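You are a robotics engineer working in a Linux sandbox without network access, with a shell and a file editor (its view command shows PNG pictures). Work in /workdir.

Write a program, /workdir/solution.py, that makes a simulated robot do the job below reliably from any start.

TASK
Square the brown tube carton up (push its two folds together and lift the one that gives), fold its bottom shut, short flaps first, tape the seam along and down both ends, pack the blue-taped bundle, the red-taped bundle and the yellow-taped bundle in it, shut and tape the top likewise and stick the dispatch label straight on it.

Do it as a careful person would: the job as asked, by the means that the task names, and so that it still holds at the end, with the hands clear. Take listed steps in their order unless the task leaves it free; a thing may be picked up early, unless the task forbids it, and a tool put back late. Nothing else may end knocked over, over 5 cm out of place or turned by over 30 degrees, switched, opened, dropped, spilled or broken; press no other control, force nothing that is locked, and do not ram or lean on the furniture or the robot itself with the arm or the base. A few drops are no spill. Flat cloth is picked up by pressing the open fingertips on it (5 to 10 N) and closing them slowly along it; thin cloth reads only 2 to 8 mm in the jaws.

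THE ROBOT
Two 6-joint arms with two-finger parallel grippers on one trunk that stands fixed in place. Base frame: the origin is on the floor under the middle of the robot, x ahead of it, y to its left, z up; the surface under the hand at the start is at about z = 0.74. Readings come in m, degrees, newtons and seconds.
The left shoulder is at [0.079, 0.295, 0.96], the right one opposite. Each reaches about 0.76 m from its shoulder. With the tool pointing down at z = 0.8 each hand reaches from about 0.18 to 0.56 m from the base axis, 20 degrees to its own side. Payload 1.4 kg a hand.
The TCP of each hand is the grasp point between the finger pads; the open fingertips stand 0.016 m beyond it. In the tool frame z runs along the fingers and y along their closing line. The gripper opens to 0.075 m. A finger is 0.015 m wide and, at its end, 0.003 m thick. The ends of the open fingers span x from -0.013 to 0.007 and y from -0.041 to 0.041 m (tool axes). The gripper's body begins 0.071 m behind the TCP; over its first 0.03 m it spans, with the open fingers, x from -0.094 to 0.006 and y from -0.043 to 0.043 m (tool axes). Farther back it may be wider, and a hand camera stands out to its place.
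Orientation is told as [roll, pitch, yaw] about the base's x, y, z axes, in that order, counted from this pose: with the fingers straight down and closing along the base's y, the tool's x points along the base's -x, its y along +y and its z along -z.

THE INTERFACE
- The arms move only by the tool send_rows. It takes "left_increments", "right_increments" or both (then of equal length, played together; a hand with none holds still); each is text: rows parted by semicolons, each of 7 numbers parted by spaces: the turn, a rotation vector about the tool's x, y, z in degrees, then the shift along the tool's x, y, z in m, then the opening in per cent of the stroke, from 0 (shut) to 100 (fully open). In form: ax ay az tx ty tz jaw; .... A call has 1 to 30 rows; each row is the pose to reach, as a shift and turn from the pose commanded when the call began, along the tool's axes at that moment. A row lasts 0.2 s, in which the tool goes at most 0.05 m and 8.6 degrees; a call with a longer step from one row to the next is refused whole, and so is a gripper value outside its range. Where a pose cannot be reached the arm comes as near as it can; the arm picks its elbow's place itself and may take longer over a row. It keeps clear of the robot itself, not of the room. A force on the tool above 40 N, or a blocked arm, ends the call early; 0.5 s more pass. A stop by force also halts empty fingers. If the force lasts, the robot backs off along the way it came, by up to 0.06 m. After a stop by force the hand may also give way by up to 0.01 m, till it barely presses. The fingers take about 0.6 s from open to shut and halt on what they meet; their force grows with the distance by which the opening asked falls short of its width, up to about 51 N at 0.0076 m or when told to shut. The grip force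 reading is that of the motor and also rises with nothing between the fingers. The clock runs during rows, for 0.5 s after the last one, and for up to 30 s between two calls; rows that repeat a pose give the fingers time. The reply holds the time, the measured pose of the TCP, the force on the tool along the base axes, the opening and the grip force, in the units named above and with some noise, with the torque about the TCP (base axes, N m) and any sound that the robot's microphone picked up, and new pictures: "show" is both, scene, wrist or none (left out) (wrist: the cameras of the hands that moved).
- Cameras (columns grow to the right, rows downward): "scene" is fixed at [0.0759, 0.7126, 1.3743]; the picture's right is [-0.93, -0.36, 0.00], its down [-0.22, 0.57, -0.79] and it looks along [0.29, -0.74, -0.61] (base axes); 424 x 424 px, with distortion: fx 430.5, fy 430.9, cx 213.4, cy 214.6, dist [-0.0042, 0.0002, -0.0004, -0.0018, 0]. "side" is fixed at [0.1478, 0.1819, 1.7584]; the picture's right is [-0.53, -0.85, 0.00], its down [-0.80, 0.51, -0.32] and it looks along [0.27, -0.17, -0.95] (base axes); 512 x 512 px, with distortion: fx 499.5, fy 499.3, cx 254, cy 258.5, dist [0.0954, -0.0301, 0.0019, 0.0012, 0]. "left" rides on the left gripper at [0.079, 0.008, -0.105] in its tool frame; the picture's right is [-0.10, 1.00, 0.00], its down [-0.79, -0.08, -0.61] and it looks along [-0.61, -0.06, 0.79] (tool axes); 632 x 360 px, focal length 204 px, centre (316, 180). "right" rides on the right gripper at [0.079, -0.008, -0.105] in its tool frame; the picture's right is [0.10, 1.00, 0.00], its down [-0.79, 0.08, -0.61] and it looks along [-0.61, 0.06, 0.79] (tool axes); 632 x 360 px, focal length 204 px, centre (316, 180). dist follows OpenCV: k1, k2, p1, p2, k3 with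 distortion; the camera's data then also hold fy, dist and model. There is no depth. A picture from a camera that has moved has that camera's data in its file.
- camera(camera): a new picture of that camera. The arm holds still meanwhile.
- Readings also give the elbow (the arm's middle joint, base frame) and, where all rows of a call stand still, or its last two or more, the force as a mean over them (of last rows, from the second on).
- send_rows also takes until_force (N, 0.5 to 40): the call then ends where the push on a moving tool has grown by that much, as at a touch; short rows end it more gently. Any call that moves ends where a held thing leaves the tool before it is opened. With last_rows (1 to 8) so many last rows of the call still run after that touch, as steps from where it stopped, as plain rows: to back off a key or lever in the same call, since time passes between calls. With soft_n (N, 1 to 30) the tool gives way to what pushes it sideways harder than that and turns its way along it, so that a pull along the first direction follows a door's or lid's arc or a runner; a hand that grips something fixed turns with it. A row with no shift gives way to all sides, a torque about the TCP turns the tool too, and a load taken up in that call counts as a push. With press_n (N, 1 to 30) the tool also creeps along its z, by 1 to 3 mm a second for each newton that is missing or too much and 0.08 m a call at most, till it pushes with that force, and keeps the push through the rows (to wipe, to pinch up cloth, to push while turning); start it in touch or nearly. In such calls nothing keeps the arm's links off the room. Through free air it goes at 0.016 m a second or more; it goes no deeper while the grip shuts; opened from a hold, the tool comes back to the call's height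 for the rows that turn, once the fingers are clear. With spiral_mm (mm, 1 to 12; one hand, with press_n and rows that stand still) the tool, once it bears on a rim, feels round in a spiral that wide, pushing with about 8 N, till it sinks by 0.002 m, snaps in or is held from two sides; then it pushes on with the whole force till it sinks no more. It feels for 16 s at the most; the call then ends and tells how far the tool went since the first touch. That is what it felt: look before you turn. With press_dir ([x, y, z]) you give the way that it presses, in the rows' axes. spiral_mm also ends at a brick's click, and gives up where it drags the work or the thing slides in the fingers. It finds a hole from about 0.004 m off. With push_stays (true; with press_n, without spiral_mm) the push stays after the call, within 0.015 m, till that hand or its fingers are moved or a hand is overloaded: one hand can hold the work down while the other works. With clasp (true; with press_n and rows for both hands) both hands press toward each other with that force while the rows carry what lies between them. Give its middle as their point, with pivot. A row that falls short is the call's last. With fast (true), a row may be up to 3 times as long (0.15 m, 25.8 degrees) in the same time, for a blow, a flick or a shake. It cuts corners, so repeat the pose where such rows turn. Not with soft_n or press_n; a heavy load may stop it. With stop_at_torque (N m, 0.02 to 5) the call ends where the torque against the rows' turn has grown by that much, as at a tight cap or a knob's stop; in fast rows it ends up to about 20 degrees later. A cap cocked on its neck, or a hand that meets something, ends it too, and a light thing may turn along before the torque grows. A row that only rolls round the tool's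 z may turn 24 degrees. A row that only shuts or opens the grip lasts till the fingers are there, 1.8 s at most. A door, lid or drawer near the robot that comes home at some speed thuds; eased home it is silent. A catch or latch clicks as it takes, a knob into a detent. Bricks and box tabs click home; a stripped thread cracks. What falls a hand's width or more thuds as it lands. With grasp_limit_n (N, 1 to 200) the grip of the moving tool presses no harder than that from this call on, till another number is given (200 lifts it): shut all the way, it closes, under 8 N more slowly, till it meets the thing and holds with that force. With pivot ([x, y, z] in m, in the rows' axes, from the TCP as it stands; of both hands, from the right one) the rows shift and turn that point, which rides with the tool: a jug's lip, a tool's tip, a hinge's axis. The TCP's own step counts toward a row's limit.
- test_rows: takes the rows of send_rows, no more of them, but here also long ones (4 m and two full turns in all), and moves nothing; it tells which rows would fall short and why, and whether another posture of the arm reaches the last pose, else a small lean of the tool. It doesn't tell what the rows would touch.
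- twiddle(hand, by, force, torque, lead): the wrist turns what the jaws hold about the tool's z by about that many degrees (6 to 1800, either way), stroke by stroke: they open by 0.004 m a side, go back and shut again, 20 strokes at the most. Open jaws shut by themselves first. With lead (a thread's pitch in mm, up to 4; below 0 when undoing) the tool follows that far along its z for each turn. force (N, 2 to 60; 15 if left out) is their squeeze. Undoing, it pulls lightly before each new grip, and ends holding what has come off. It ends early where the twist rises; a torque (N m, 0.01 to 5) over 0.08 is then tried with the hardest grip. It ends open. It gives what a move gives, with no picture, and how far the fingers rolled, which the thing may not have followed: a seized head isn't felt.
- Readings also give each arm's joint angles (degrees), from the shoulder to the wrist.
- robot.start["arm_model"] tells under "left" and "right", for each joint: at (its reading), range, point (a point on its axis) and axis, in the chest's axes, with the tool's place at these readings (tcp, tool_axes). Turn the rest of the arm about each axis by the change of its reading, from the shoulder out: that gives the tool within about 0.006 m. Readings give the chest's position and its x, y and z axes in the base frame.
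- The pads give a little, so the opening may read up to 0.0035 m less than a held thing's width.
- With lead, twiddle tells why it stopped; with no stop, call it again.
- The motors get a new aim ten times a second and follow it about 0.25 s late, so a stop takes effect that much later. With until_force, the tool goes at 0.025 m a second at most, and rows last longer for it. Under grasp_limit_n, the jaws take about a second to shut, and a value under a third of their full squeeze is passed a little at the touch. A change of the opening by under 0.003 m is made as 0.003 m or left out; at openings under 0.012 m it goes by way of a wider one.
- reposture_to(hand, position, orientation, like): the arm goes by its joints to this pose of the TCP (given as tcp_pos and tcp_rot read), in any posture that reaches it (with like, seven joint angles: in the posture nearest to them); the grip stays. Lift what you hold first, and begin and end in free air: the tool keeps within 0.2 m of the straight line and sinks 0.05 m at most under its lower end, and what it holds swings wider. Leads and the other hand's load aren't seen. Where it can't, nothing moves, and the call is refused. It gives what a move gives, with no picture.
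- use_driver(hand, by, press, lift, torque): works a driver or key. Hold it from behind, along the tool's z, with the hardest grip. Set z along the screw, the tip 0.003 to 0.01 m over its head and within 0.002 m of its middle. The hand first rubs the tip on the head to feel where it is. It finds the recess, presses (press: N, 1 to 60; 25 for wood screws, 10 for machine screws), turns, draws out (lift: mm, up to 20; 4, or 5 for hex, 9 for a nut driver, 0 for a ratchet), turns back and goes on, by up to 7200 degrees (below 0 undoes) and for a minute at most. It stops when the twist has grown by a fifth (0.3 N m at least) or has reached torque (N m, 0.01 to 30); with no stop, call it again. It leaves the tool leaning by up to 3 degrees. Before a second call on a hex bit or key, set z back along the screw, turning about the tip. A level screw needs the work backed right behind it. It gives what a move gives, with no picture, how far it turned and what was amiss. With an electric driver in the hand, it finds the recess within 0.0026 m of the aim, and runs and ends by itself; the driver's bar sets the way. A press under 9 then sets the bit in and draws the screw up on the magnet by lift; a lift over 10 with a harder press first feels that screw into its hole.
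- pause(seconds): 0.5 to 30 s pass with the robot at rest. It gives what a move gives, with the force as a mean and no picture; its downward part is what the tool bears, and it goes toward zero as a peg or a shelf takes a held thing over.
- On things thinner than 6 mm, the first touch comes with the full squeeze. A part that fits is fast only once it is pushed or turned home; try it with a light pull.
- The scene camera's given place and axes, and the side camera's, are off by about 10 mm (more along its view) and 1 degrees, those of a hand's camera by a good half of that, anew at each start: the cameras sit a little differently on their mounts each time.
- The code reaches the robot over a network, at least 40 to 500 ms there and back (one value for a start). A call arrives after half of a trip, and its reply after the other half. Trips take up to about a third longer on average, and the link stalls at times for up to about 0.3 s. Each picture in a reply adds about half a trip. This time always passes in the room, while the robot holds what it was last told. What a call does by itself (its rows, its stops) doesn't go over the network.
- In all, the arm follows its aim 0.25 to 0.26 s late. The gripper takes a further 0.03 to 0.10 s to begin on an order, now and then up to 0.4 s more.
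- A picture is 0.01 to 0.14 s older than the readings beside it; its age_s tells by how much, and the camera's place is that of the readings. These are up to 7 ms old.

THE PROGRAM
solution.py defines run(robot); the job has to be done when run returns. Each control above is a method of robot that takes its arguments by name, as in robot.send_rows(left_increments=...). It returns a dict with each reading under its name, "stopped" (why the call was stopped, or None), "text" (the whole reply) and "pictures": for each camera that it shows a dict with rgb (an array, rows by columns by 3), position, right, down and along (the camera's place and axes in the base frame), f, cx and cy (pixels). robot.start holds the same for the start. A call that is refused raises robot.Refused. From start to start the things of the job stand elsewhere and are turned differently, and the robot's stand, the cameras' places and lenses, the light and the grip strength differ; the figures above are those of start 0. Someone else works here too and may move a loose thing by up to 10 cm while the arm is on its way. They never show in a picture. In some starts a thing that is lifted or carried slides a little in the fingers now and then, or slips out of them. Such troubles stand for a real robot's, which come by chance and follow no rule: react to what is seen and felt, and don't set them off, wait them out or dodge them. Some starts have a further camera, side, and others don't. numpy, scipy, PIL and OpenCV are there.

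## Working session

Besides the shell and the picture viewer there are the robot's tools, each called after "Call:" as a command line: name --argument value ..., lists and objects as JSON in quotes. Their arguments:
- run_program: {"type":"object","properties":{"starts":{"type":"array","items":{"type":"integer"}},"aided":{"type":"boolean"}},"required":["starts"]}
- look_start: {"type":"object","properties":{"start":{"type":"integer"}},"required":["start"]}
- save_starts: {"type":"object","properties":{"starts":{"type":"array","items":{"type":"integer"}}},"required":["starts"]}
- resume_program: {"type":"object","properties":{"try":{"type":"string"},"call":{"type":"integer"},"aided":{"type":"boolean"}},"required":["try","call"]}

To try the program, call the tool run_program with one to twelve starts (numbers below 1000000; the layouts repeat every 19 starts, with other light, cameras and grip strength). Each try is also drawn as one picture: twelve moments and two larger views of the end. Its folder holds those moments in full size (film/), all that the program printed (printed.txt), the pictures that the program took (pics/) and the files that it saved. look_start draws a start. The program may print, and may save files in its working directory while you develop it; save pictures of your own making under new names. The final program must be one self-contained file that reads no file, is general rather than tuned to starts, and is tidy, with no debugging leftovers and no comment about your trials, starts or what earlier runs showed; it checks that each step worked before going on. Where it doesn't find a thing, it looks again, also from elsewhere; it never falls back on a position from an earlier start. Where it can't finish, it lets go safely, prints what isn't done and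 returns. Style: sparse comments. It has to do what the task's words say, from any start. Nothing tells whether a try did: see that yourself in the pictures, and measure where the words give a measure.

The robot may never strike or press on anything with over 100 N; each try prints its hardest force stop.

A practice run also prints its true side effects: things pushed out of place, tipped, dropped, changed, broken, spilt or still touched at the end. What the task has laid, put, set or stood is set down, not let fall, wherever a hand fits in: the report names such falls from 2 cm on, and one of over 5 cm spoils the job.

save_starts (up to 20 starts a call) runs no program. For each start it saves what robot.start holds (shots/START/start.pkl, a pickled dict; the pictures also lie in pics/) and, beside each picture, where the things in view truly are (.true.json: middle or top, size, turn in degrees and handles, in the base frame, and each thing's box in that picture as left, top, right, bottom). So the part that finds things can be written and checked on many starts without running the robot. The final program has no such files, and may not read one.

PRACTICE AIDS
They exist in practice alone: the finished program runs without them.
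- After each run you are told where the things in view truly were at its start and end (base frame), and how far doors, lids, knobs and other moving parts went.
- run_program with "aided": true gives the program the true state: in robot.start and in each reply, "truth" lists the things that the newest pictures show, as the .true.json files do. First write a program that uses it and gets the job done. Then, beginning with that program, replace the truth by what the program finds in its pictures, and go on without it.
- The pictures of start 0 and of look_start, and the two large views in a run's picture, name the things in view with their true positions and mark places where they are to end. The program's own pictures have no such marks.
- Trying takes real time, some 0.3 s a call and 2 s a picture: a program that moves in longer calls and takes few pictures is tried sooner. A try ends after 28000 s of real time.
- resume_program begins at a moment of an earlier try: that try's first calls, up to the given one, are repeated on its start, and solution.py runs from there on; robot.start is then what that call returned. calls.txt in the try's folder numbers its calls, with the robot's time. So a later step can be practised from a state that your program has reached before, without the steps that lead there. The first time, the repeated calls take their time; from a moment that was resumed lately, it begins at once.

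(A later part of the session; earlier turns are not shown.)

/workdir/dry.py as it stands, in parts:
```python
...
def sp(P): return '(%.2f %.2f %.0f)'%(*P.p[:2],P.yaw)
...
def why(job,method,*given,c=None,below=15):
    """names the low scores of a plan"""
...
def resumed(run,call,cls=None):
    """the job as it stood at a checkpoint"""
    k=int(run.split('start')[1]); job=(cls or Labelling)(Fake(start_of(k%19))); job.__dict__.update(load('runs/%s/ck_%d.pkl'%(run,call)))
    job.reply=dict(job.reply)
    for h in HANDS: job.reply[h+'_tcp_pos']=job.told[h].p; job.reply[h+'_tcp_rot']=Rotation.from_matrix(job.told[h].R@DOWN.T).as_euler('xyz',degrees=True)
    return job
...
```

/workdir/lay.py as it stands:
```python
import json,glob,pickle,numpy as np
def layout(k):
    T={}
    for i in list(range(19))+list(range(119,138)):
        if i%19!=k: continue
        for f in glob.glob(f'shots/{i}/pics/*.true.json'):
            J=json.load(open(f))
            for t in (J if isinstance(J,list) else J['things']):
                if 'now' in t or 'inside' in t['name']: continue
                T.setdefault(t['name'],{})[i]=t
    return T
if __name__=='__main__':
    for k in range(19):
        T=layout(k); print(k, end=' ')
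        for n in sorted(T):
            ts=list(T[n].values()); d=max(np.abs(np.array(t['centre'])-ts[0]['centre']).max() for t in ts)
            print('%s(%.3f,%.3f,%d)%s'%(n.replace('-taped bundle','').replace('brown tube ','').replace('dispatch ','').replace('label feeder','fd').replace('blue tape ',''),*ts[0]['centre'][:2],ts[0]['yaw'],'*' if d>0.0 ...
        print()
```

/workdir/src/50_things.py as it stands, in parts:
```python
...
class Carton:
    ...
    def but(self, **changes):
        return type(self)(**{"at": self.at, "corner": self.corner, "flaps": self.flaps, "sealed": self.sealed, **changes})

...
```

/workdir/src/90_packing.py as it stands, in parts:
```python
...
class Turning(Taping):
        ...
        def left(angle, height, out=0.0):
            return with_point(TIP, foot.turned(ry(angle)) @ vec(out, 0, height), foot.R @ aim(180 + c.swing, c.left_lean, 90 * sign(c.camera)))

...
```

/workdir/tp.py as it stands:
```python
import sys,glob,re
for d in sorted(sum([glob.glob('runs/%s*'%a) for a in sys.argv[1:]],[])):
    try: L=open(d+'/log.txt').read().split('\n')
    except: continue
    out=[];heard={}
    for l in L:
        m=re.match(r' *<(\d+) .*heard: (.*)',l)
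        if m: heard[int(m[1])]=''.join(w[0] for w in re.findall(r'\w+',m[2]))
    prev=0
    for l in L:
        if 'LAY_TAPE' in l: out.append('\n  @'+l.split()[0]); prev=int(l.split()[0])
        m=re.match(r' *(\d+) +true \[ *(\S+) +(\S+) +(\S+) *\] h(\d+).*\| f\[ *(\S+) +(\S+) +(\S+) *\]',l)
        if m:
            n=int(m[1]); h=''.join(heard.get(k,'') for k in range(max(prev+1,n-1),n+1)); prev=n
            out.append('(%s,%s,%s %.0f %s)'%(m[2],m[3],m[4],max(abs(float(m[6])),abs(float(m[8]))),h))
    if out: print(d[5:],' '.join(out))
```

View /workdir/runs/127_start2/film.png

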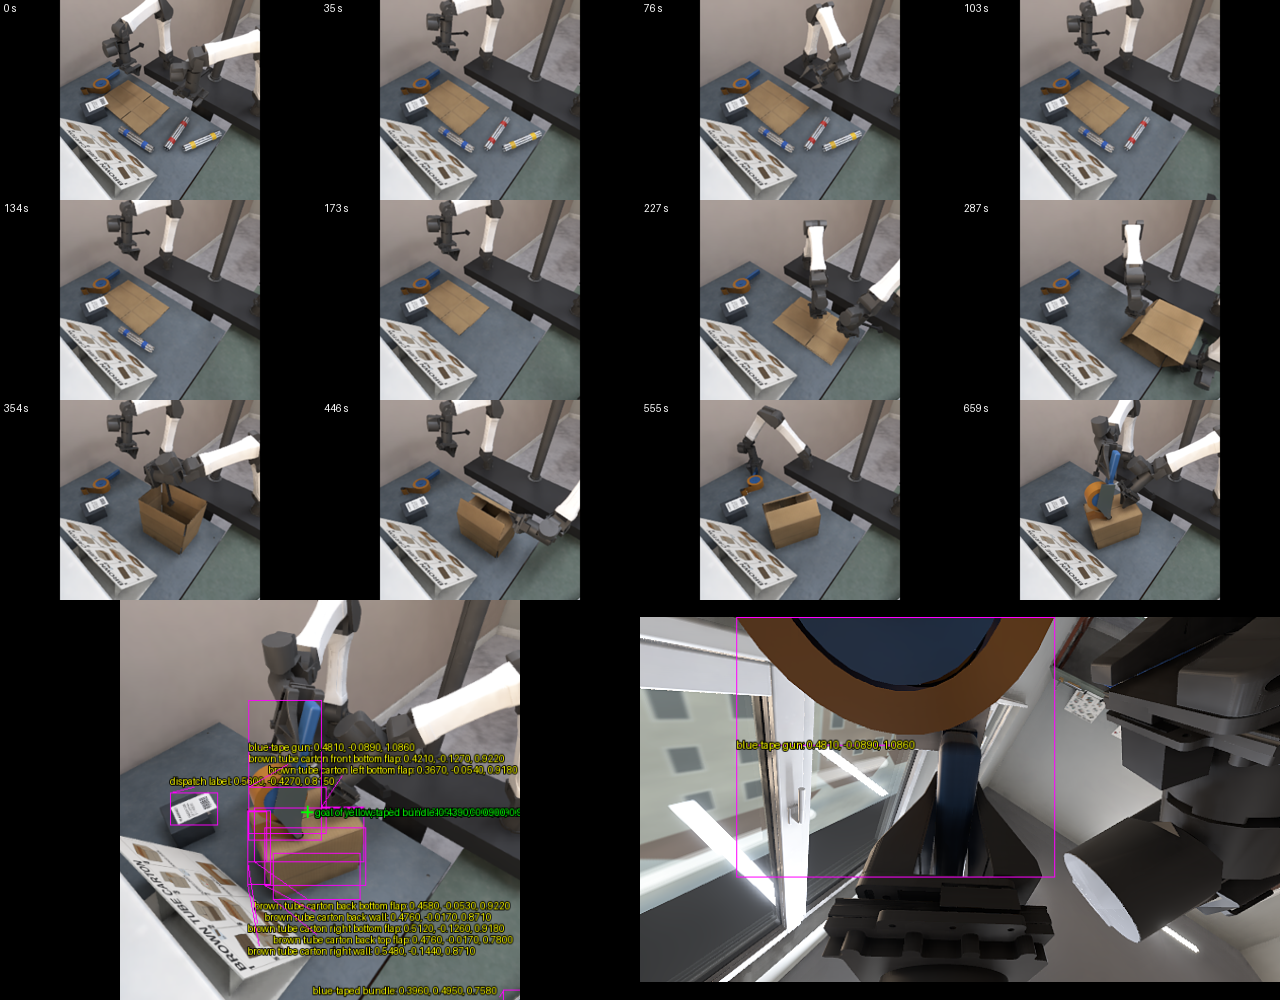

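```bash
cd /workdir && for r in runs/123_start*; do echo -n "$(basename $r): "; grep "grip tape gun" $r/log.txt | sed 's/.*est/est/; s/  */ /g' | awk '{print $NF}' | tr '\n' ' '; echo; done; python3 -c "
import cv2,glob,numpy as np
f=sorted(glob.glob('runs/127_start2/pics/*left.png')); print(f); im=cv2.imread(f[0])[60:260,230:430]; cv2.imwrite('v/m.png',cv2.resize(im,None,fx=4,fy=4,interpolation=cv2.INTER_CUBIC))"; grep -h "tape gun" shots/2/*/*true.json shots/2/*true.json 2>/dev/null | head -c 600; ./py - <<'E'
from lib import *
from lay import layout
print(list(layout(2)['blue tape gun'].values())[0])
E
```

```text
123_start0: 1 89 1 90 1 90 1 90 1 90 2 90 1 90 1 90 1 90 
123_start10: 1 94 0 91 
123_start11: 0 90 
123_start13: 1 1 90 1 91 1 95 1 91 1 91 1 92 
123_start17: 0 91 0 89 0 89 1 89 1 92 0 90 1 89 1 1 92 1 
123_start2: 1 95 
123_start3: 
123_start9: 0 91 
['runs/127_start2/pics/364_left.png']
{"time_s": 0.0, "things": [{"name": "brown tube carton", "centre": [0.389, -0.238, 0.742], "size": [0.24, 0.101, 0.004], "yaw": -90.0, "tilt": 0, "foot_top_z": [0.74, 0.743], "box": [131, 137, 245, 177]}, {"name": "blue-taped bundle", "centre": [0.552, -0.115, 0.758], "size": [0.038, 0.22, 0.035], "yaw": 7.0, "tilt": 0, "foot_top_z": [0.74, 0.775], "box": [267, 210, 311, 234]}, {"name": "brown tube carton inside", "top": [0.344, -0.237, 0.823], "size": [0.228, 0.148], "yaw": -90.0}, {"name": "red-taped bundle", "centre": [0.377, 0.029, 0.758], "size": [0.038, 0.22, 0.035], "yaw": -84.0, "tilt"{'name': 'blue tape gun', 'centre': [0.393, -0.598, 0.769], 'size': [0.307, 0.125, 0.058], 'yaw': 5.0, 'tilt': 0, 'foot_top_z': [0.74, 0.798], 'handles': [[0.302, -0.623, 0.769]], 'box': [0, 180, 54, 259]}
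```

View /workdir/v/m.png

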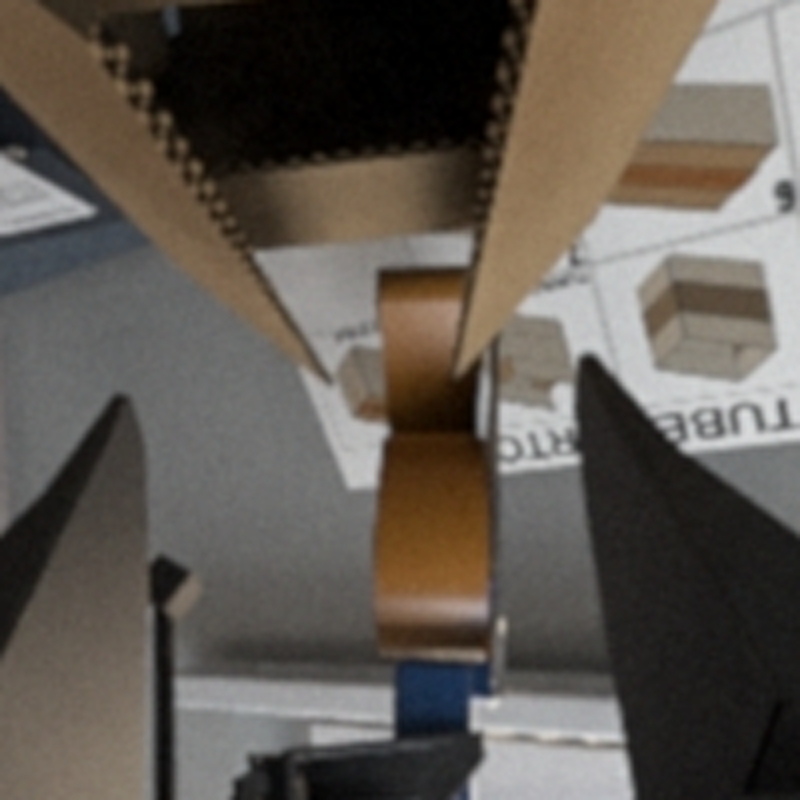

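```bash
cd /workdir && python3 tp.py 122 124 125 126 | cut -c1-1300
```

```text
122_start4 
  @366 (-157,1,-37 0 ) (-137,0,-48 1 ) (-137,0,-48 4 r) (-137,2,-34 4 r) (-136,1,-11 4 r) (-131,-4,8 1 ) (-127,0,27 1 ) (-102,1,16 1 ) (-100,2,14 5 r) (-94,2,14 8 ) (-54,1,13 7 r) (-16,3,13 7 r) (2,2,13 8 r) (23,2,13 8 r) (46,3,14 8 r) (66,0,13 8 r) (88,-1,14 9 r) (103,-1,13 8 r) (114,-5,22 6 ) (124,-8,21 1 ) (148,-14,11 1 ) (134,-8,-3 2 ) (134,-6,-5 5 r) (134,-7,-42 4 r) (135,-7,-51 4 ) (134,-9,-52 4 ) (135,-8,-50 4 ) (136,-10,-49 3 s) (143,-11,-52 2 ) (174,-12,-40 0 )
125_start13 
  @623
126_start13 
  @623 (-172,-3,-3 2 ) (-166,-3,-17 1 ) (-161,-2,-29 2 ) (-156,-3,-41 2 ) (-150,-4,-54 2 ) (-136,-3,-58 1 ) (-136,-3,-54 2 ) (-137,-3,-54 2 ) (-138,-1,-53 4 r) (-135,-2,-54 5 sr) (-136,-2,-54 6 ) (-135,0,-42 6 sr) (-135,-1,-32 6 r) (-135,-1,-19 6 r) (-135,-1,-7 6 ) (-134,-4,0 4 ) (-129,-8,5 2 ) (-128,-9,5 2 ) (-127,-5,5 0 ) (-132,-3,13 0 ) (-123,-4,22 0 ) (-116,-7,27 2 ) (-105,-4,19 1 ) (-101,0,12 1 ) (-101,1,10 2 ) (-100,1,10 4 ) (-97,2,10 5 r) (-97,3,10 7 ) (-98,2,10 9 ) (-93,2,10 8 ) (-81,1,10 7 ) (-70,1,10 8 r) (-58,2,10 7 r) (-48,2,10 7 ) (-34,3,10 8 r) (-22,3,10 8 ) (-12,1,10 7 r) (-5,0,10 8 ) (1,0,11 8 r) (10,1,10 9 ) (18,2,10 9 ) (25,2,11 8 r) (29,3,11 8 ) (36,3,10 5 ) (44,4,10 8 r) (48,3,11 7 ) (55,4,10 7 ) (61,4,11 7 r) (68,3,11 7 ) (76,4,11 7 ) (84,2,11 7 r) (93,2,11 6 ) (98,1,12 6 ) (107,0,17 6 r) (110,0,18 7 ) (115,-1,16 3 ) (127,-5,18 1 ) (136,-4,15 1 ) (143,-3,11 1 ) (149,-3,4 0 ) (151,-4,-7 1 ) (143,-2,-12 0 ) (134,0,-7 1 ) (136,1,-9 4 ) (135,1,-9 4 r) (134,2,-11 7 ) (136,1,-24 7 r) (136,1,-37 7 r) (134,2,-49 7 sr) (134,1,-55 7 ) (134,2,-56 9 ) (135,2,-57 6 ) (136,2,-56 7 ) (134,2,-54 5 ) (134,2,-54 6 ) (136,1,-55 6 s) (135,1,-54 6 ) (136,1,-54 4 ) (137,0,-56 2 ) (137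,0,-56 1 ) (147,-4,-57 0 ) (164,-4,-52 1 ) (178,-3,-46 1 )
```

```bash
cd /workdir && ./rg 123_start9 545 720 170 "plan hauling\|taped False" | head -c 9000
```

```text
 549 locate None C(0.410 0.173 82.5) c89 f[2 3 1 8] share [0.81, 0.81, 0.88, 0.81, 0.73, 0.66, 0.56, 0.55] n 391 true(0.333 0.184 0.792 83.0)
 549 plan creasing 31 [swing=8.88 lean=71.7 along=0.00306] 0.1s
 549 CREASE 2 t=1031
 549 plan creasing 31 [swing=8.88 lean=71.7 along=0.00306] 0.1s
 554 inspect True C(0.409 0.172 83.6) c90 f[2 2 0 5] share [0.76] n 331 true(0.333 0.184 0.792 83.0)
 555 L[399 21 926.6] f[0.4 -1. -0.4] w0.0 
 556 L[400 68 914.9] f[2.6 9.1 -16.4] w0.0 b(373 209 765 -8) car(337 220 792 82) lt2 r(473 198 765 -7) y(421 206 765 -7)
 557 L[398 36 956.9] f[-0.1 0.4 0.1] w0.0 lt-2 y(421 209 765 -7)
 560 inspect False C(0.409 0.172 83.6) c90 f[2 2 52 5] share [0.36] n 113 true(0.338 0.222 0.792 82.0)
 566 locate None C(0.414 0.209 82.0) c90 f[3 3 2 7] share [0.73, 0.73, 0.8, 0.73, 0.62, 0.52, 0.41, 0.41] n 282 true(0.338 0.222 0.792 82.0)
 566 plan creasing 28 [swing=12.6 lean=71.5 along=0.00406] 0.1s
 566 CREASE 2 t=1059
 566 plan creasing 28 [swing=12.6 lean=71.5 along=0.00406] 0.2s
 571 inspect True C(0.414 0.209 82.6) c91 f[3 2 0 5] share [0.76] n 304 true(0.338 0.222 0.792 82.0)
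 572 L[407 58 926.6] f[0.5 -1.6 -1.] w0.0 
 573 L[408 106 915.3] f[3.2 7.4 -16.5] w0.0 b(377 245 765 -9) car(342 256 792 81) lt2 r(477 232 765 -8) y(425 241 765 -9)
 574 L[406 69 957.7] f[-0.8 2.1 1.] w0.0 ft1 lt-1
 577 inspect True C(0.417 0.242 80.5) c90 f[3 2 52 5] share [0.66] n 164 true(0.342 0.256 0.792 81.0)
 577 plan creasing -32 [swing=-17.6 lean=76 along=0.02] 0.1s
 577 spot (0.332 0.014 100.6) 33 4.9s
 577 HAUL 3 left (0.332 0.014 100.6) t=1079
 578 L[407 69 959.2] f[-0.8 1.9 0.6] w30.0 
 582 inspect True C(0.418 0.244 80.2) c91 f[1 1 52 4] share [0.73] n 262 true(0.342 0.256 0.792 81.0)
 583 L[509 312 903.9] f[0.8 0.2 -2.9] w30.0 
 584 L[509 312 901.3] f[0.2 0.1 -1.] w2.7 
 585 L[509 313 901.8] f[0.1 -0. 0.3] w2.7 
 586 L[396 106 903.9] f[-1.8 -4.2 -1.7] w2.7 b(292 1 765 10) car(255 0 792 100) bt2 r(391 21 765 10) y(339 13 765 10)
 587 L[398 109 903.6] f[-0.3 0.3 -2.8] w2.7 
 590 inspect True C(0.329 0.013 98.7) c91 f[1 2 53 0] share [0.77] n 331 true(0.255 0.000 0.792 100.0)
 591 L[393 108 904.5] f[-0.2 0. 0.9] w2.7 bt5
 592 L[393 107 904.0] f[-0.1 0.1 0.9] w22.6 
 593 L[389 115 946.7] f[-0.2 -0.1 1.1] w22.6 
 596 inspect True C(0.330 0.014 98.7) c91 f[1 7 53 4] share [0.82] n 357 true(0.255 0.000 0.792 100.0)
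 596 plan creasing 30 [swing=2.12 lean=71.5 along=0.00187] 0.1s
 596 CREASE 0 t=1109
 596 plan creasing 30 [swing=2.12 lean=71.5 along=0.00187] 0.1s
 601 inspect True C(0.331 0.010 97.9) c89 f[2 1 53 4] share [0.6] n 254 true(0.255 0.000 0.792 100.0)
 602 R[309 158 926.8] f[0.1 -1.1 0.5] w0.0 
 603 R[310 116 921.0] f[5. -7.6 -15.2] w0.0 b(300 -33 765 11) car(263 -34 792 101) r(399 -11 765 11) y(347 -20 765 11)
 604 R[307 143 958.9] f[0.1 1.7 -0.9] w0.0 rt-1
 607 inspect True C(0.338 -0.019 99.2) c90 f[52 0 53 4] share [0.68] n 219 true(0.264 -0.035 0.792 101.0)
 607 plan trapping 10 [lean=69.5 along=0.0893 swing=2.36 last=56] 0.4s
 607 TRAP t=1130
 607 plan trapping 10 [lean=69.5 along=0.0893 swing=2.36 last=56] 0.4s
 608 L[274 402 985.3] f[-0. -0. -0.2] w29.6 
 614 inspect True C(0.338 -0.022 100.3) c91 f[52 1 53 6] share [0.63] n 338 true(0.264 -0.035 0.792 101.0)
 615 L[399 87 898.3] f[1.3 -4.1 -1.2] w29.6 b(309 -49 765 5) car(272 -46 792 95) rt2 r(409 -37 765 6) y(356 -40 765 6)
 616 L[399 86 898.3] f[0.7 -2.8 -0.5] w0.0 
 617 L[399 85 900.8] f[-0.1 -1.9 0.] w0.0 
 617 TROUBLE in trap: the flap is not in the fingers
 617 FREE_HANDS t=1146
 619 L[387 142 955.3] f[-1.1 1.8 1.3] w0.0 
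 626 locate None C(0.346 -0.043 94.5) c90 f[2 3 3 2] share [0.8, 0.91, 0.82, 0.8, 0.74, 0.63, 0.63] n 388 true(0.272 -0.046 0.792 95.0)
 626 plan creasing 30 [swing=-4.73 lean=71.3 along=-0.000809] 0.1s
 626 CREASE 2 t=1157
 626 plan creasing 30 [swing=-4.73 lean=71.3 along=-0.000809] 0.1s
 631 inspect True C(0.346 -0.042 94.9) c91 f[1 2 -1 6] share [0.78] n 333 true(0.272 -0.046 0.792 95.0)
 632 L[357 -193 927.8] f[0.3 -2.2 -0.7] w0.0 
 <633 stopped in row 21 (left hand): the arm was blocked (hand on something outside)
 633 L[349 -148 926.8] f[0. 0. 0.] w0.0 b(306 -11 765 4) car(269 -8 792 94) lt1 r(407 -1 765 5) y(354 -4 765 5)
 633 TROUBLE in move: a move was cut short (stopped in row 21 (left hand): the arm
 633 FREE_HANDS t=1175
 635 L[349 -111 944.4] f[-0.2 1.3 -0.2] w0.0 
 642 locate None C(0.346 -0.004 93.4) c91 f[4 3 6 6] share [0.97, 0.96, 0.86, 0.78, 0.62, 0.47, 0.48] n 291 true(0.269 -0.008 0.792 94.0)
 642 plan creasing 28 [swing=-4.53 lean=71 along=-0.00218] 0.1s
 642 CREASE 2 t=1184
 642 plan creasing 28 [swing=-4.53 lean=71 along=-0.00218] 0.1s
 647 inspect True C(0.344 -0.004 94.4) c92 f[2 2 3 6] share [0.77] n 293 true(0.269 -0.008 0.792 94.0)
 648 L[351 -153 927.6] f[0.1 -0.5 0.] w0.0 
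 649 L[345 -109 914.6] f[2.3 8.1 -12.6] w0.0 b(305 24 765 3) car(268 28 792 93) r(405 33 765 4) y(353 31 765 3)
 650 L[349 -142 957.5] f[-0.1 0.7 0.1] w0.0 b(305 29 765 3) car(268 32 792 93) lt-2 r(406 37 765 4) y(353 35 765 4)
 653 inspect True C(0.344 0.034 92.9) c91 f[1 2 52 6] share [0.85] n 298 true(0.268 0.032 0.792 93.0)
 653 plan creasing 29 [swing=2.72 lean=71.1 along=0.00341] 0.1s
 653 CREASE 0 t=1203
 653 plan creasing 29 [swing=2.72 lean=71.1 along=0.00341] 0.1s
 658 inspect True C(0.344 0.038 91.5) c90 f[2 1 52 5] share [0.61] n 239 true(0.268 0.032 0.792 93.0)
 659 R[334 185 926.4] f[0.2 1.5 -0.8] w0.0 
 660 R[333 144 920.8] f[3.9 -6.7 -14.9] w0.0 b(309 -1 765 4) car(272 2 792 94) r(410 8 765 4) y(357 6 765 4)
 661 R[334 176 959.5] f[0. -0. 0.1] w0.0 rt-1
 664 inspect True C(0.348 0.008 92.2) c90 f[52 1 52 4] share [0.68] n 212 true(0.273 0.001 0.792 94.0)
 664 plan trapping 21 [lean=74.8 along=0.0955 swing=2.53 last=60.7] 0.4s
 664 TRAP t=1225
 664 plan trapping 21 [lean=74.8 along=0.0955 swing=2.53 last=60.7] 0.4s
 665 L[275 402 985.9] f[-0.3 0.1 0.4] w30.0 
 671 inspect True C(0.347 0.004 94.4) c92 f[52 1 52 5] share [0.62] n 336 true(0.273 0.001 0.792 94.0)
 672 L[425 112 908.7] f[0. -3.1 -1.3] w29.8 b(311 -16 765 1) car(274 -11 792 91) rt2 r(411 -11 765 2) y(359 -11 765 2)
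 673 L[420 111 906.1] f[-0.2 -2.1 -0.8] w0.0 
 674 L[420 110 905.8] f[-0.2 -2.4 -1.] w0.0 
 674 TROUBLE in trap: the flap is not in the fingers
 674 FREE_HANDS t=1241
 676 L[414 169 953.6] f[-0.6 0.6 0.7] w0.0 
 683 locate None C(0.349 -0.012 90.2) c90 f[4 3 2 3] share [0.73, 0.88, 0.73, 0.68, 0.63, 0.55, 0.54] n 359 true(0.274 -0.011 0.792 91.0)
 683 plan creasing 30 [swing=-5.05 lean=71.2 along=-0.00126] 0.1s
 683 CREASE 2 t=1254
 683 plan creasing 30 [swing=-5.05 lean=71.2 along=-0.00126] 0.1s
 688 inspect True C(0.349 -0.012 90.9) c91 f[2 2 -1 6] share [0.78] n 338 true(0.274 -0.011 0.792 91.0)
 689 L[348 -162 926.8] f[0.5 -2.9 -1.4] w0.0 
 690 L[346 -115 914.5] f[3.1 6.9 -14.] w0.0 b(312 20 765 0) car(275 25 792 90) lt2 r(413 22 765 0) y(360 24 765 0)
 691 L[348 -150 957.9] f[0.2 -0.4 -0.4] w0.0 b(312 23 765 0) car(276 28 792 90) lt-2 r(413 25 765 0) y(360 27 765 0)
 694 inspect True C(0.351 0.025 89.6) c91 f[1 3 52 6] share [0.85] n 300 true(0.276 0.028 0.792 90.0)
 694 plan creasing 29 [swing=3.06 lean=71.1 along=0.00305] 0.1s
 694 CREASE 0 t=1273
 694 plan creasing 29 [swing=3.06 lean=71.1 along=0.00305] 0.1s
 699 inspect True C(0.351 0.029 88.2) c90 f[2 2 52 5] share [0.62] n 246 true(0.276 0.028 0.792 90.0)
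 700 R[351 177 926.3] f[0.1 1.8 -0.7] w0.0 
 701 R[349 135 922.6] f[3.2 -6.3 -14.5] w0.0 b(315 -10 765 1) car(278 -4 792 90) r(416 -6 765 1) y(363 -5 765 1)
 702 R[349 168 956.8] f[-0. -0.6 0.3] w0.0 rt-1
 705 inspect True C(0.353 -0.002 88.7) c91 f[52 1 52 3] share [0.68] n 217 true(0.278 -0.004 0.792 90.0)
 705 plan trapping 23 [lean=77.8 along=0.0949 swing=2.64 last=63.7] 0.4s
 705 TRAP t=1296
 705 plan trapping 23 [lean=77.8 along=0.0949 swing=2.64 last=63.7] 0.4s
 706 L[273 402 985.5] f[-0.1 -0.2 0.7] w30.0 
 712 inspect False C(0.353 -0.002 88.7) c91 f[52 1 52 3] share [0.59] n 315 true(0.278 -0.004 0.792 90.0)
 712 TROUBLE in trap: the carton is not where it was
 712 FREE_HANDS t=1306
 720 locate None C(0.355 -0.007 89.1) c91 f[2 2 3 8] share [0.75, 0.9, 0.82, 0.76, 0.68, 0.6, 0.59] n 365 true(0.278 -0.004 0.792 90.0)
 720 plan creasing 28 [swing=-3.91 lean=71 along=-0.00286] 0.1s
 720 CREASE 2 t=1318
 720 plan creasing 28 [swing=-3.91 lean=71 along=-0.00286] 0.1s
```

```bash
cd /workdir && grep -o "^ *[0-9]* .*\b[bf]t-\?[0-9]*" runs/123_start9/log.txt | awk '$1<560 {printf "%s:", $1; for(i=2;i<=NF;i++) if($i ~ /^[bf]t-?[0-9]/) printf "%s ", $i}'; echo; ./rg 123_start10 100 520 135 "plan \|  *[LR]\[\|OPEN_UP" | head -c 7000
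```

```text
51:bt0 ft0 173:ft4 174:ft1 217:bt2 247:bt3 311:bt6 ft-0 360:bt4 388:ft-9 389:ft-2 390:ft2 
 101 grip blue bundle [-1. 0.5 -0.7 -0.1 -2.3 0.1] share 0.81 n 88 est [0.346 0.104 0.785] true(0.362 0.102 0.785 -87.0) tilt 1
 109 check blue bundle True (0.277 0.576 109.1) true(0.289 0.571 0.758 19.0)
 109 == square_up
 109 spot (0.341 0.197 -93.2) 7 11.4s
 109 SLIDE (0.341 0.197 -93.2) t=172
 117 inspect True L(0.306 -0.116 -99.8) c2 f[0 0 0 -1] share [0.95] n 518 true(0.321 -0.119 0.742 -99.0)
 125 inspect True L(0.346 0.184 -91.3) c0 f[0 -8 -2 -2] share [0.82] n 591 true(0.360 0.180 0.742 -91.0)
 125 spot (0.341 0.191 -93.6) 8 10.5s
 125 CRACK t=212
 132 inspect True L(0.346 0.181 -91.1) c3 f[-1 -6 -2 -1] share [0.98] n 557 true(0.360 0.180 0.742 -91.0)
 148 inspect True L(0.340 0.202 -89.3) c4 f[-1 -2 -2 0] share [0.95] n 512 true(0.352 0.202 0.742 -89.0)
 148 SQUARE t=259
 155 inspect True L(0.341 0.206 -89.9) c2 f[-1 1 -2 -1] share [0.92] n 576 true(0.352 0.202 0.742 -89.0)
 168 inspect False L(0.341 0.212 -89.9) c88 f[-1 1 -2 -1] share [0.21] n 129 true(0.356 0.338 0.742 -91.0)
 174 locate None L(0.345 0.337 -91.8) c63 f[-1 -1 3 -1] share [0.05, 0.07, 0.08, 0.92, 0.92, 0.92, 0.92, 0.93] n 716 true(0.356 0.338 0
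 174 spot (0.347 0.157 -93.4) 12 8.1s
 174 SLIDE (0.347 0.157 -93.4) t=304
 175 TROUBLE in go: no way for the right hand
 175 FREE_HANDS t=329
 184 locate None L(0.344 0.340 -92.2) c45 f[1 0 4 -1] share [0.77, 0.24, 0.85, 0.84, 0.51] n 378 true(0.355 0.337 0.742 -91.0)
 184 spot (0.347 0.157 -93.4) 12 6.9s
 184 SLIDE (0.347 0.157 -93.4) t=342
 190 inspect False L(0.344 0.340 -92.2) c45 f[1 0 4 -1] share [0.12] n 92 true(0.355 0.362 0.742 -90.0)
 190 TROUBLE in slide: the carton is not where it was
 190 FREE_HANDS t=358
 200 locate None L(0.342 0.364 -90.5) c18 f[1 1 1 5] share [0.52, 0.2, 0.52, 0.92, 0.92] n 709 true(0.355 0.362 0.742 -90.0)
 200 spot (0.349 0.157 -93.7) 12 7.7s
 200 SLIDE (0.349 0.157 -93.7) t=373
 206 inspect True L(0.343 0.368 -90.0) c11 f[1 -2 -3 6] share [0.76] n 442 true(0.355 0.363 0.742 -90.0)
 213 inspect True L(0.353 0.160 -94.4) c8 f[3 -3 -4 8] share [0.89] n 555 true(0.365 0.156 0.742 -93.0)
 213 spot (0.341 0.193 -93.3) 8 11.3s
 213 SLIDE (0.341 0.193 -93.3) t=401
 219 inspect True L(0.352 0.162 -94.2) c8 f[3 -3 -5 10] share [0.82] n 506 true(0.365 0.156 0.742 -93.0)
 226 inspect True L(0.344 0.193 -93.5) c8 f[3 -3 -5 13] share [0.9] n 550 true(0.357 0.189 0.742 -93.0)
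 226 CRACK t=427
 233 inspect True L(0.343 0.190 -93.0) c10 f[4 -2 -5 13] share [0.97] n 532 true(0.357 0.189 0.742 -93.0)
 249 inspect True L(0.332 0.193 -89.8) c12 f[3 0 -3 12] share [0.93] n 487 true(0.344 0.193 0.742 -89.0)
 249 SQUARE t=462
 256 inspect True L(0.333 0.195 -90.1) c10 f[4 1 -4 11] share [0.87] n 517 true(0.344 0.193 0.742 -89.0)
 268 inspect False L(0.333 0.201 -90.1) c88 f[4 1 -4 11] share [0.22] n 140 true(0.349 0.332 0.742 -89.0)
 274 locate None L(0.338 0.333 -90.4) c63 f[0 -2 3 -3] share [0.07, 0.06, 0.06, 0.86, 0.86, 0.86, 0.86, 0.86] n 631 true(0.349 0.332 0.
 274 spot (0.346 0.155 -93.4) 12 7.9s
 274 SLIDE (0.346 0.155 -93.4) t=506
 275 TROUBLE in go: no way for the right hand
 275 FREE_HANDS t=531
 284 locate None L(0.337 0.328 -90.4) c48 f[-1 -3 2 -2] share [0.93, 0.23, 0.93, 0.51, 0.49] n 369 true(0.348 0.327 0.742 -89.0)
 284 spot (0.347 0.151 -93.3) 12 7.6s
 284 SLIDE (0.347 0.151 -93.3) t=545
 290 inspect False L(0.337 0.328 -90.4) c48 f[-1 -3 2 -2] share [0.08] n 58 true(0.363 0.366 0.742 -91.0)
 290 TROUBLE in slide: the carton is not where it was
 290 FREE_HANDS t=561
 300 locate None L(0.351 0.367 -91.3) c19 f[4 2 0 3] share [0.93, 0.29, 0.93, 0.93, 0.93] n 764 true(0.363 0.366 0.742 -91.0)
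 300 spot (0.350 0.155 -92.9) 12 7.7s
 300 SLIDE (0.350 0.155 -92.9) t=575
 306 inspect True L(0.353 0.374 -91.4) c11 f[4 0 -4 3] share [0.76] n 470 true(0.364 0.367 0.742 -90.0)
 313 inspect True L(0.352 0.158 -93.7) c9 f[6 -4 -5 7] share [0.88] n 566 true(0.364 0.155 0.742 -93.0)
 313 spot (0.341 0.198 -92.5) 6 11.8s
 313 SLIDE (0.341 0.198 -92.5) t=603
 319 inspect True L(0.352 0.160 -93.4) c9 f[6 -3 -4 7] share [0.84] n 504 true(0.364 0.155 0.742 -93.0)
 326 inspect True L(0.344 0.198 -92.7) c9 f[7 -3 -4 12] share [0.89] n 567 true(0.357 0.194 0.742 -92.0)
 326 CRACK t=630
 333 inspect True L(0.343 0.196 -92.4) c11 f[6 -2 -4 12] share [0.97] n 537 true(0.357 0.194 0.742 -92.0)
 349 inspect True L(0.331 0.199 -87.7) c12 f[4 0 -4 10] share [0.99] n 538 true(0.342 0.198 0.742 -87.0)
 349 spot (0.344 0.134 -93.3) 12 7.7s
 349 SLIDE (0.344 0.134 -93.3) t=666
 356 inspect True L(0.330 0.203 -88.8) c11 f[5 0 -2 8] share [0.75] n 459 true(0.342 0.198 0.742 -87.0)
 363 inspect True L(0.348 0.138 -93.3) c9 f[6 -3 -2 5] share [0.8] n 532 true(0.360 0.133 0.742 -92.0)
 363 spot (0.340 0.197 -93.2) 7 11.7s
 363 SLIDE (0.340 0.197 -93.2) t=694
 369 inspect True L(0.346 0.136 -93.2) c9 f[7 -2 -2 7] share [0.88] n 531 true(0.360 0.133 0.742 -92.0)
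 376 inspect True L(0.344 0.197 -92.9) c9 f[6 -3 -4 12] share [0.89] n 555 true(0.357 0.194 0.742 -92.0)
 376 CRACK t=721
 383 inspect True L(0.343 0.195 -92.5) c11 f[6 -2 -4 13] share [0.97] n 538 true(0.357 0.194 0.742 -92.0)
 402 inspect True L(0.330 0.200 -87.9) c14 f[4 1 -3 11] share [0.93] n 512 true(0.342 0.200 0.742 -87.0)
 402 spot (0.345 0.138 -93.5) 12 8.3s
 402 SLIDE (0.345 0.138 -93.5) t=760
 409 inspect True L(0.330 0.204 -88.5) c12 f[4 -1 -2 10] share [0.72] n 452 true(0.342 0.200 0.742 -87.0)
 416 inspect True L(0.348 0.144 -93.6) c9 f[7 -3 -2 6] share [0.78] n 531 true(0.361 0.139 0.742 -93.0)
 416 spot (0.340 0.196 -93.0) 7 12.4s
 416 SLIDE (0.340 0.196 -93.0) t=788
 422 inspect True L(0.348 0.143 -93.3) c9 f[6 -2 -2 7] share [0.86] n 532 true(0.361 0.139 0.742 -93.0)
 429 inspect True L(0.344 0.196 -93.0) c9 f[7 -3 -4 12] share [0.88] n 562 true(0.357 0.192 0.742 -92.0)
 429 CRACK t=816
 436 inspect True L(0.343 0.194 -92.6) c11 f[6 -2 -4 13] share [0.97] n 540 true(0.357 0.192 0.742 -92.0)
 453 inspect True L(0.327 0.200 -87.6) c14 f[4 0 -3 12] share [0.97] n 518 true(0.339 0.199 0.742 -87.0)
 453 spot (0.345 0.139 -93.6) 12 8.0s
 453 SLIDE (0.345 0.139 -93.6) t=853
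 460 inspect True L(0.327 0.205 -88.6) c12 f[5 0 -1 11] share [0.75] n 451 true(0.339 0.199 0.742 -87.0)
 467 inspect True L(0.348 0.143 -93.9) c9 f[7 -2 -1 5] share [0.8] n 532 true(0.361 0.138 0.742 -93.0)
 467 spot (0.343 0.194 -92.9) 8 11.3s
 467 SLIDE (0.343 0.194 -92.9) t=881
 473 inspect True L(0.347 0.141 -93.6) c9 f[7 -2 -3 7] share [0.88] n 539 true(0.361 0.138 0.742 -93.0)
 480 inspect True L(0.348 0.195 -92.8) c9 f[6 -3 -5 11] share [0.9] n 589 true(0.362 0.191 0.742 -92.0)
 480 CRACK t=908
 487 inspect True L(0.348 0.193 -92.3) c10 f[6 -2 -6 12] share [0.97] n 563 true(0.362 0.191 0.742 -92.0)
 503 inspect True L(0.334 0.197 -87.9) c12 f[4 0 -5 10] share [0.96] n 516 true(0.345 0.196 0.742 -87.0)
 503 spot (0.344 0.136 -93.6) 12 7.8s
 503 SLIDE (0.344 0.136 -93.6) t=944
 510 inspect True L(0.333 0.201 -88.8) c11 f[5 -1 -2 7] share [0.74] n 459 true(0.345 0.196 0.742 -87.0)
 517 inspect True L(0.346 0.140 -9
```

```bash
cd /workdir && ./rg 123_start10 125 168 150 "OPEN_UP" | head -c 5000; ./rg 123_start10 520 640 135 "plan \|  *[LR]\[\|OPEN_UP" | head -c 2500; cat > t5.py <<'E'
from dry import *
job=resumed('123_start10',125); c=job.carton
for u in ((job.squaring,c),(job.cracking,c),(job.grasping,c.but(corner=88),'right')): print(why(job,*u))
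job=resumed('123_start10',349); c=job.carton
for u in ((job.squaring,c),(job.cracking,c),(job.grasping,c.but(corner=88),'right')): print(why(job,*u))
print({k:sp(v) for k,v in job.at.items()})
E
./py t5.py
```

```text
 125 inspect True L(0.346 0.184 -91.3) c0 f[0 -8 -2 -2] share [0.82] n 591 true(0.360 0.180 0.742 -91.0)
 125 plan squaring 6 [left_tilt=12.9 left_camera=-0.139 right_tilt=13.3 right_camera=0.382 lean=18.7] 0.5s
 125 plan cracking 6 [end=0.64 pin_at=-0.056 pin_turn=17.8 pin_tilt=8.86 camera=0.462 swing=-17.7 lean=38.9] 0.6s
 125 plan grasping 32 [facing=0.815 lean=49.5 along=-0.02 bend=15.5] 0.1s
 125 spot (0.341 0.191 -93.6) 8 10.5s
 125 CRACK t=212
 125 plan cracking 6 [end=0.64 pin_at=-0.056 pin_turn=17.8 pin_tilt=8.86 camera=0.462 swing=-17.7 lean=38.9] 0.5s
 127 R[335 91 799.6] f[-0.4 -0. 1.4] w30.0 
 132 inspect True L(0.346 0.181 -91.1) c3 f[-1 -6 -2 -1] share [0.98] n 557 true(0.360 0.180 0.742 -91.0)
 133 L[497 238 738.5] f[-0.4 -0.3 -4.8] w0.0 R[444 -108 748.3] f[1. 1.3 -3.6] w30.0 rt-0
 134 L[495 240 744.4] f[0.2 -0.3 0.8] w0.0 R[445 -104 751.2] f[0.3 0.2 0.3] w30.0 
 135 L[489 237 744.1] f[0.2 -0.2 0.8] w0.0 
 136 L[483 239 744.1] f[0.2 -0.2 1.2] w0.0 
 137 L[479 238 744.1] f[-0.1 -0.3 1.2] w0.0 car(356 179 742 -89)
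 138 L[478 239 740.3] f[-0.2 -0.1 -3.4] w0.0 
 139 L[480 240 738.5] f[-0.8 -0.1 -11.3] w0.0 
 140 R[444 -92 751.2] f[0.3 0.8 -1.2] w30.0 
 141 R[443 -84 750.0] f[0.3 1.8 -1.7] w30.0 
 142 R[443 -59 819.3] f[0.3 4.9 0.2] w30.2 lw29 rt2
 143 L[510 237 803.5] f[-1.7 -0.2 0.8] w0.0 car(352 201 754 -89) lw16
 144 R[447 -106 799.2] f[-0.1 -0.6 0.5] w30.0 car(352 202 742 -89) lw4
 148 inspect True L(0.340 0.202 -89.3) c4 f[-1 -2 -2 0] share [0.95] n 512 true(0.352 0.202 0.742 -89.0)
 148 plan squaring -0 [left_tilt=6.01 left_camera=-0.417 right_tilt=16.4 right_camera=0.841 lean=19.4] 0.5s
 148 SQUARE t=259
 148 plan squaring -0 [left_tilt=6.01 left_camera=-0.417 right_tilt=16.4 right_camera=0.841 lean=19.4] 0.4s
 150 R[447 -106 799.5] f[-0.1 -0.8 0.8] w0.0 
 155 inspect True L(0.341 0.206 -89.9) c2 f[-1 1 -2 -1] share [0.92] n 576 true(0.352 0.202 0.742 -89.0)
 156 L[339 335 748.1] f[0.1 -0.7 -0.7] w0.0 R[339 -87 745.6] f[0.5 1. -1.8] w0.0 
 157 R[341 -87 746.6] f[0.1 0.2 0.7] w0.0 
 158 L[339 338 740.4] f[0.1 -0.8 -6.1] w0.0 
 159 L[338 336 741.8] f[0.4 -4.2 -3.2] w0.0 R[342 -23 849.7] f[-0.1 5.4 -1.2] w0.0 car(352 212 742 -89) lw44
 160 L[339 337 741.6] f[0.5 -2.2 -2.1] w0.0 R[338 155 870.7] f[0.2 1.3 -1.4] w0.0 lw119
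 161 R[332 167 871.2] f[0.7 2.7 -2.7] w0.0 car(347 213 744 -92) lt3 lw123
 162 L[340 423 751.7] f[-0.1 1. 0.5] w0.0 car(347 236 742 -91) lt1 lw116 r(356 632 758 -160)
 164 R[343 135 956.8] f[-0.3 -0.4 0.3] w0.0 car(356 338 742 -91) lw62
 168 inspect False L(0.341 0.212 -89.9) c88 f[-1 1 -2 -1] share [0.21] n 129 true(0.356 0.338 0.742 -91.0)
 523 inspect True L(0.345 0.139 -93.6) c9 f[7 -2 -3 6] share [0.88] n 526 true(0.359 0.135 0.742 -93.0)
 530 inspect True L(0.346 0.195 -93.4) c9 f[7 -3 -4 9] share [0.91] n 575 true(0.359 0.191 0.742 -92.0)
 530 FREE_HANDS t=997
 538 locate None L(0.343 0.193 -92.7) c10 f[8 -9 -2 12] share [0.89, 0.28, 0.4, 0.89, 0.89] n 604 true(0.359 0.191 0.742 -92.0)
 538 CRACK t=1005
 545 inspect True L(0.345 0.193 -93.1) c11 f[8 -6 -2 12] share [0.97] n 553 true(0.359 0.191 0.742 -92.0)
 563 inspect True L(0.333 0.196 -88.9) c12 f[6 -5 -2 10] share [0.93] n 494 true(0.344 0.195 0.742 -89.0)
 563 spot (0.346 0.136 -93.5) 12 7.8s
 563 SLIDE (0.346 0.136 -93.5) t=1042
 570 inspect True L(0.331 0.200 -90.3) c11 f[7 -2 -1 7] share [0.79] n 466 true(0.344 0.195 0.742 -89.0)
 577 inspect True L(0.349 0.140 -93.9) c9 f[7 -2 -1 5] share [0.78] n 497 true(0.361 0.135 0.742 -93.0)
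 577 spot (0.339 0.197 -93.3) 7 11.4s
 577 SLIDE (0.339 0.197 -93.3) t=1070
 583 inspect True L(0.348 0.139 -93.8) c9 f[7 -2 -2 7] share [0.87] n 532 true(0.361 0.135 0.742 -93.0)
 590 inspect True L(0.344 0.197 -93.3) c9 f[7 -2 -4 10] share [0.88] n 559 true(0.357 0.193 0.742 -92.0)
 590 CRACK t=1097
 597 inspect True L(0.343 0.195 -93.0) c11 f[6 -2 -4 11] share [0.97] n 541 true(0.357 0.193 0.742 -92.0)
 614 inspect True L(0.332 0.196 -88.9) c12 f[4 0 -3 10] share [0.99] n 536 true(0.344 0.195 0.742 -88.0)
 614 spot (0.346 0.137 -93.3) 12 7.9s
 614 SLIDE (0.346 0.137 -93.3) t=1134
 621 inspect True L(0.331 0.200 -90.3) c11 f[5 0 -1 8] share [0.76] n 450 true(0.344 0.195 0.742 -88.0)
 628 inspect True L(0.350 0.141 -93.3) c9 f[6 -3 -2 6] share [0.76] n 502 true(0.362 0.136 0.742 -92.0)
 628 spot (0.339 0.194 -93.4) 7 12.0s
 628 SLIDE (0.339 0.194 -93.4) t=1162
 634 inspect True L(0.348 0.140 -93.2) c9 f[7 -3 -3 7] share [0.86] n 524 true(0.362 0.136 0.742 -92.0)
squaring 6 2:L.17-blue0@0=7 2:L.23-yellow0@0=8 1:L.17-table@4=12 2:L.23-red0@0=12
cracking 6 1:L.16-leaflet0@0=8 2:L.16-leaflet0@0=8 1:R.12-label0@0=9 1:R.11-leaflet0@0=9
grasping 32 
squaring -12 2:L.17-blue0@0=-12 2:L.23-yellow0@0=-7 2:L.23-red0@0=-4 3:Rreach@0=-2
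cracking 14 
grasping 31 
{'carton': '(0.31 -0.12 -99)', 'tape gun': '(0.33 -0.50 4)', 'blue bundle': '(0.28 0.58 109)', 'red bundle': '(0.34 0.63 -71)', 'yellow bundle': '(0.41 0.68 -71)', 'label': '(0.50 -0.32 -9)', 'leaflet': '(0.50 -0.01 -2)'}
```

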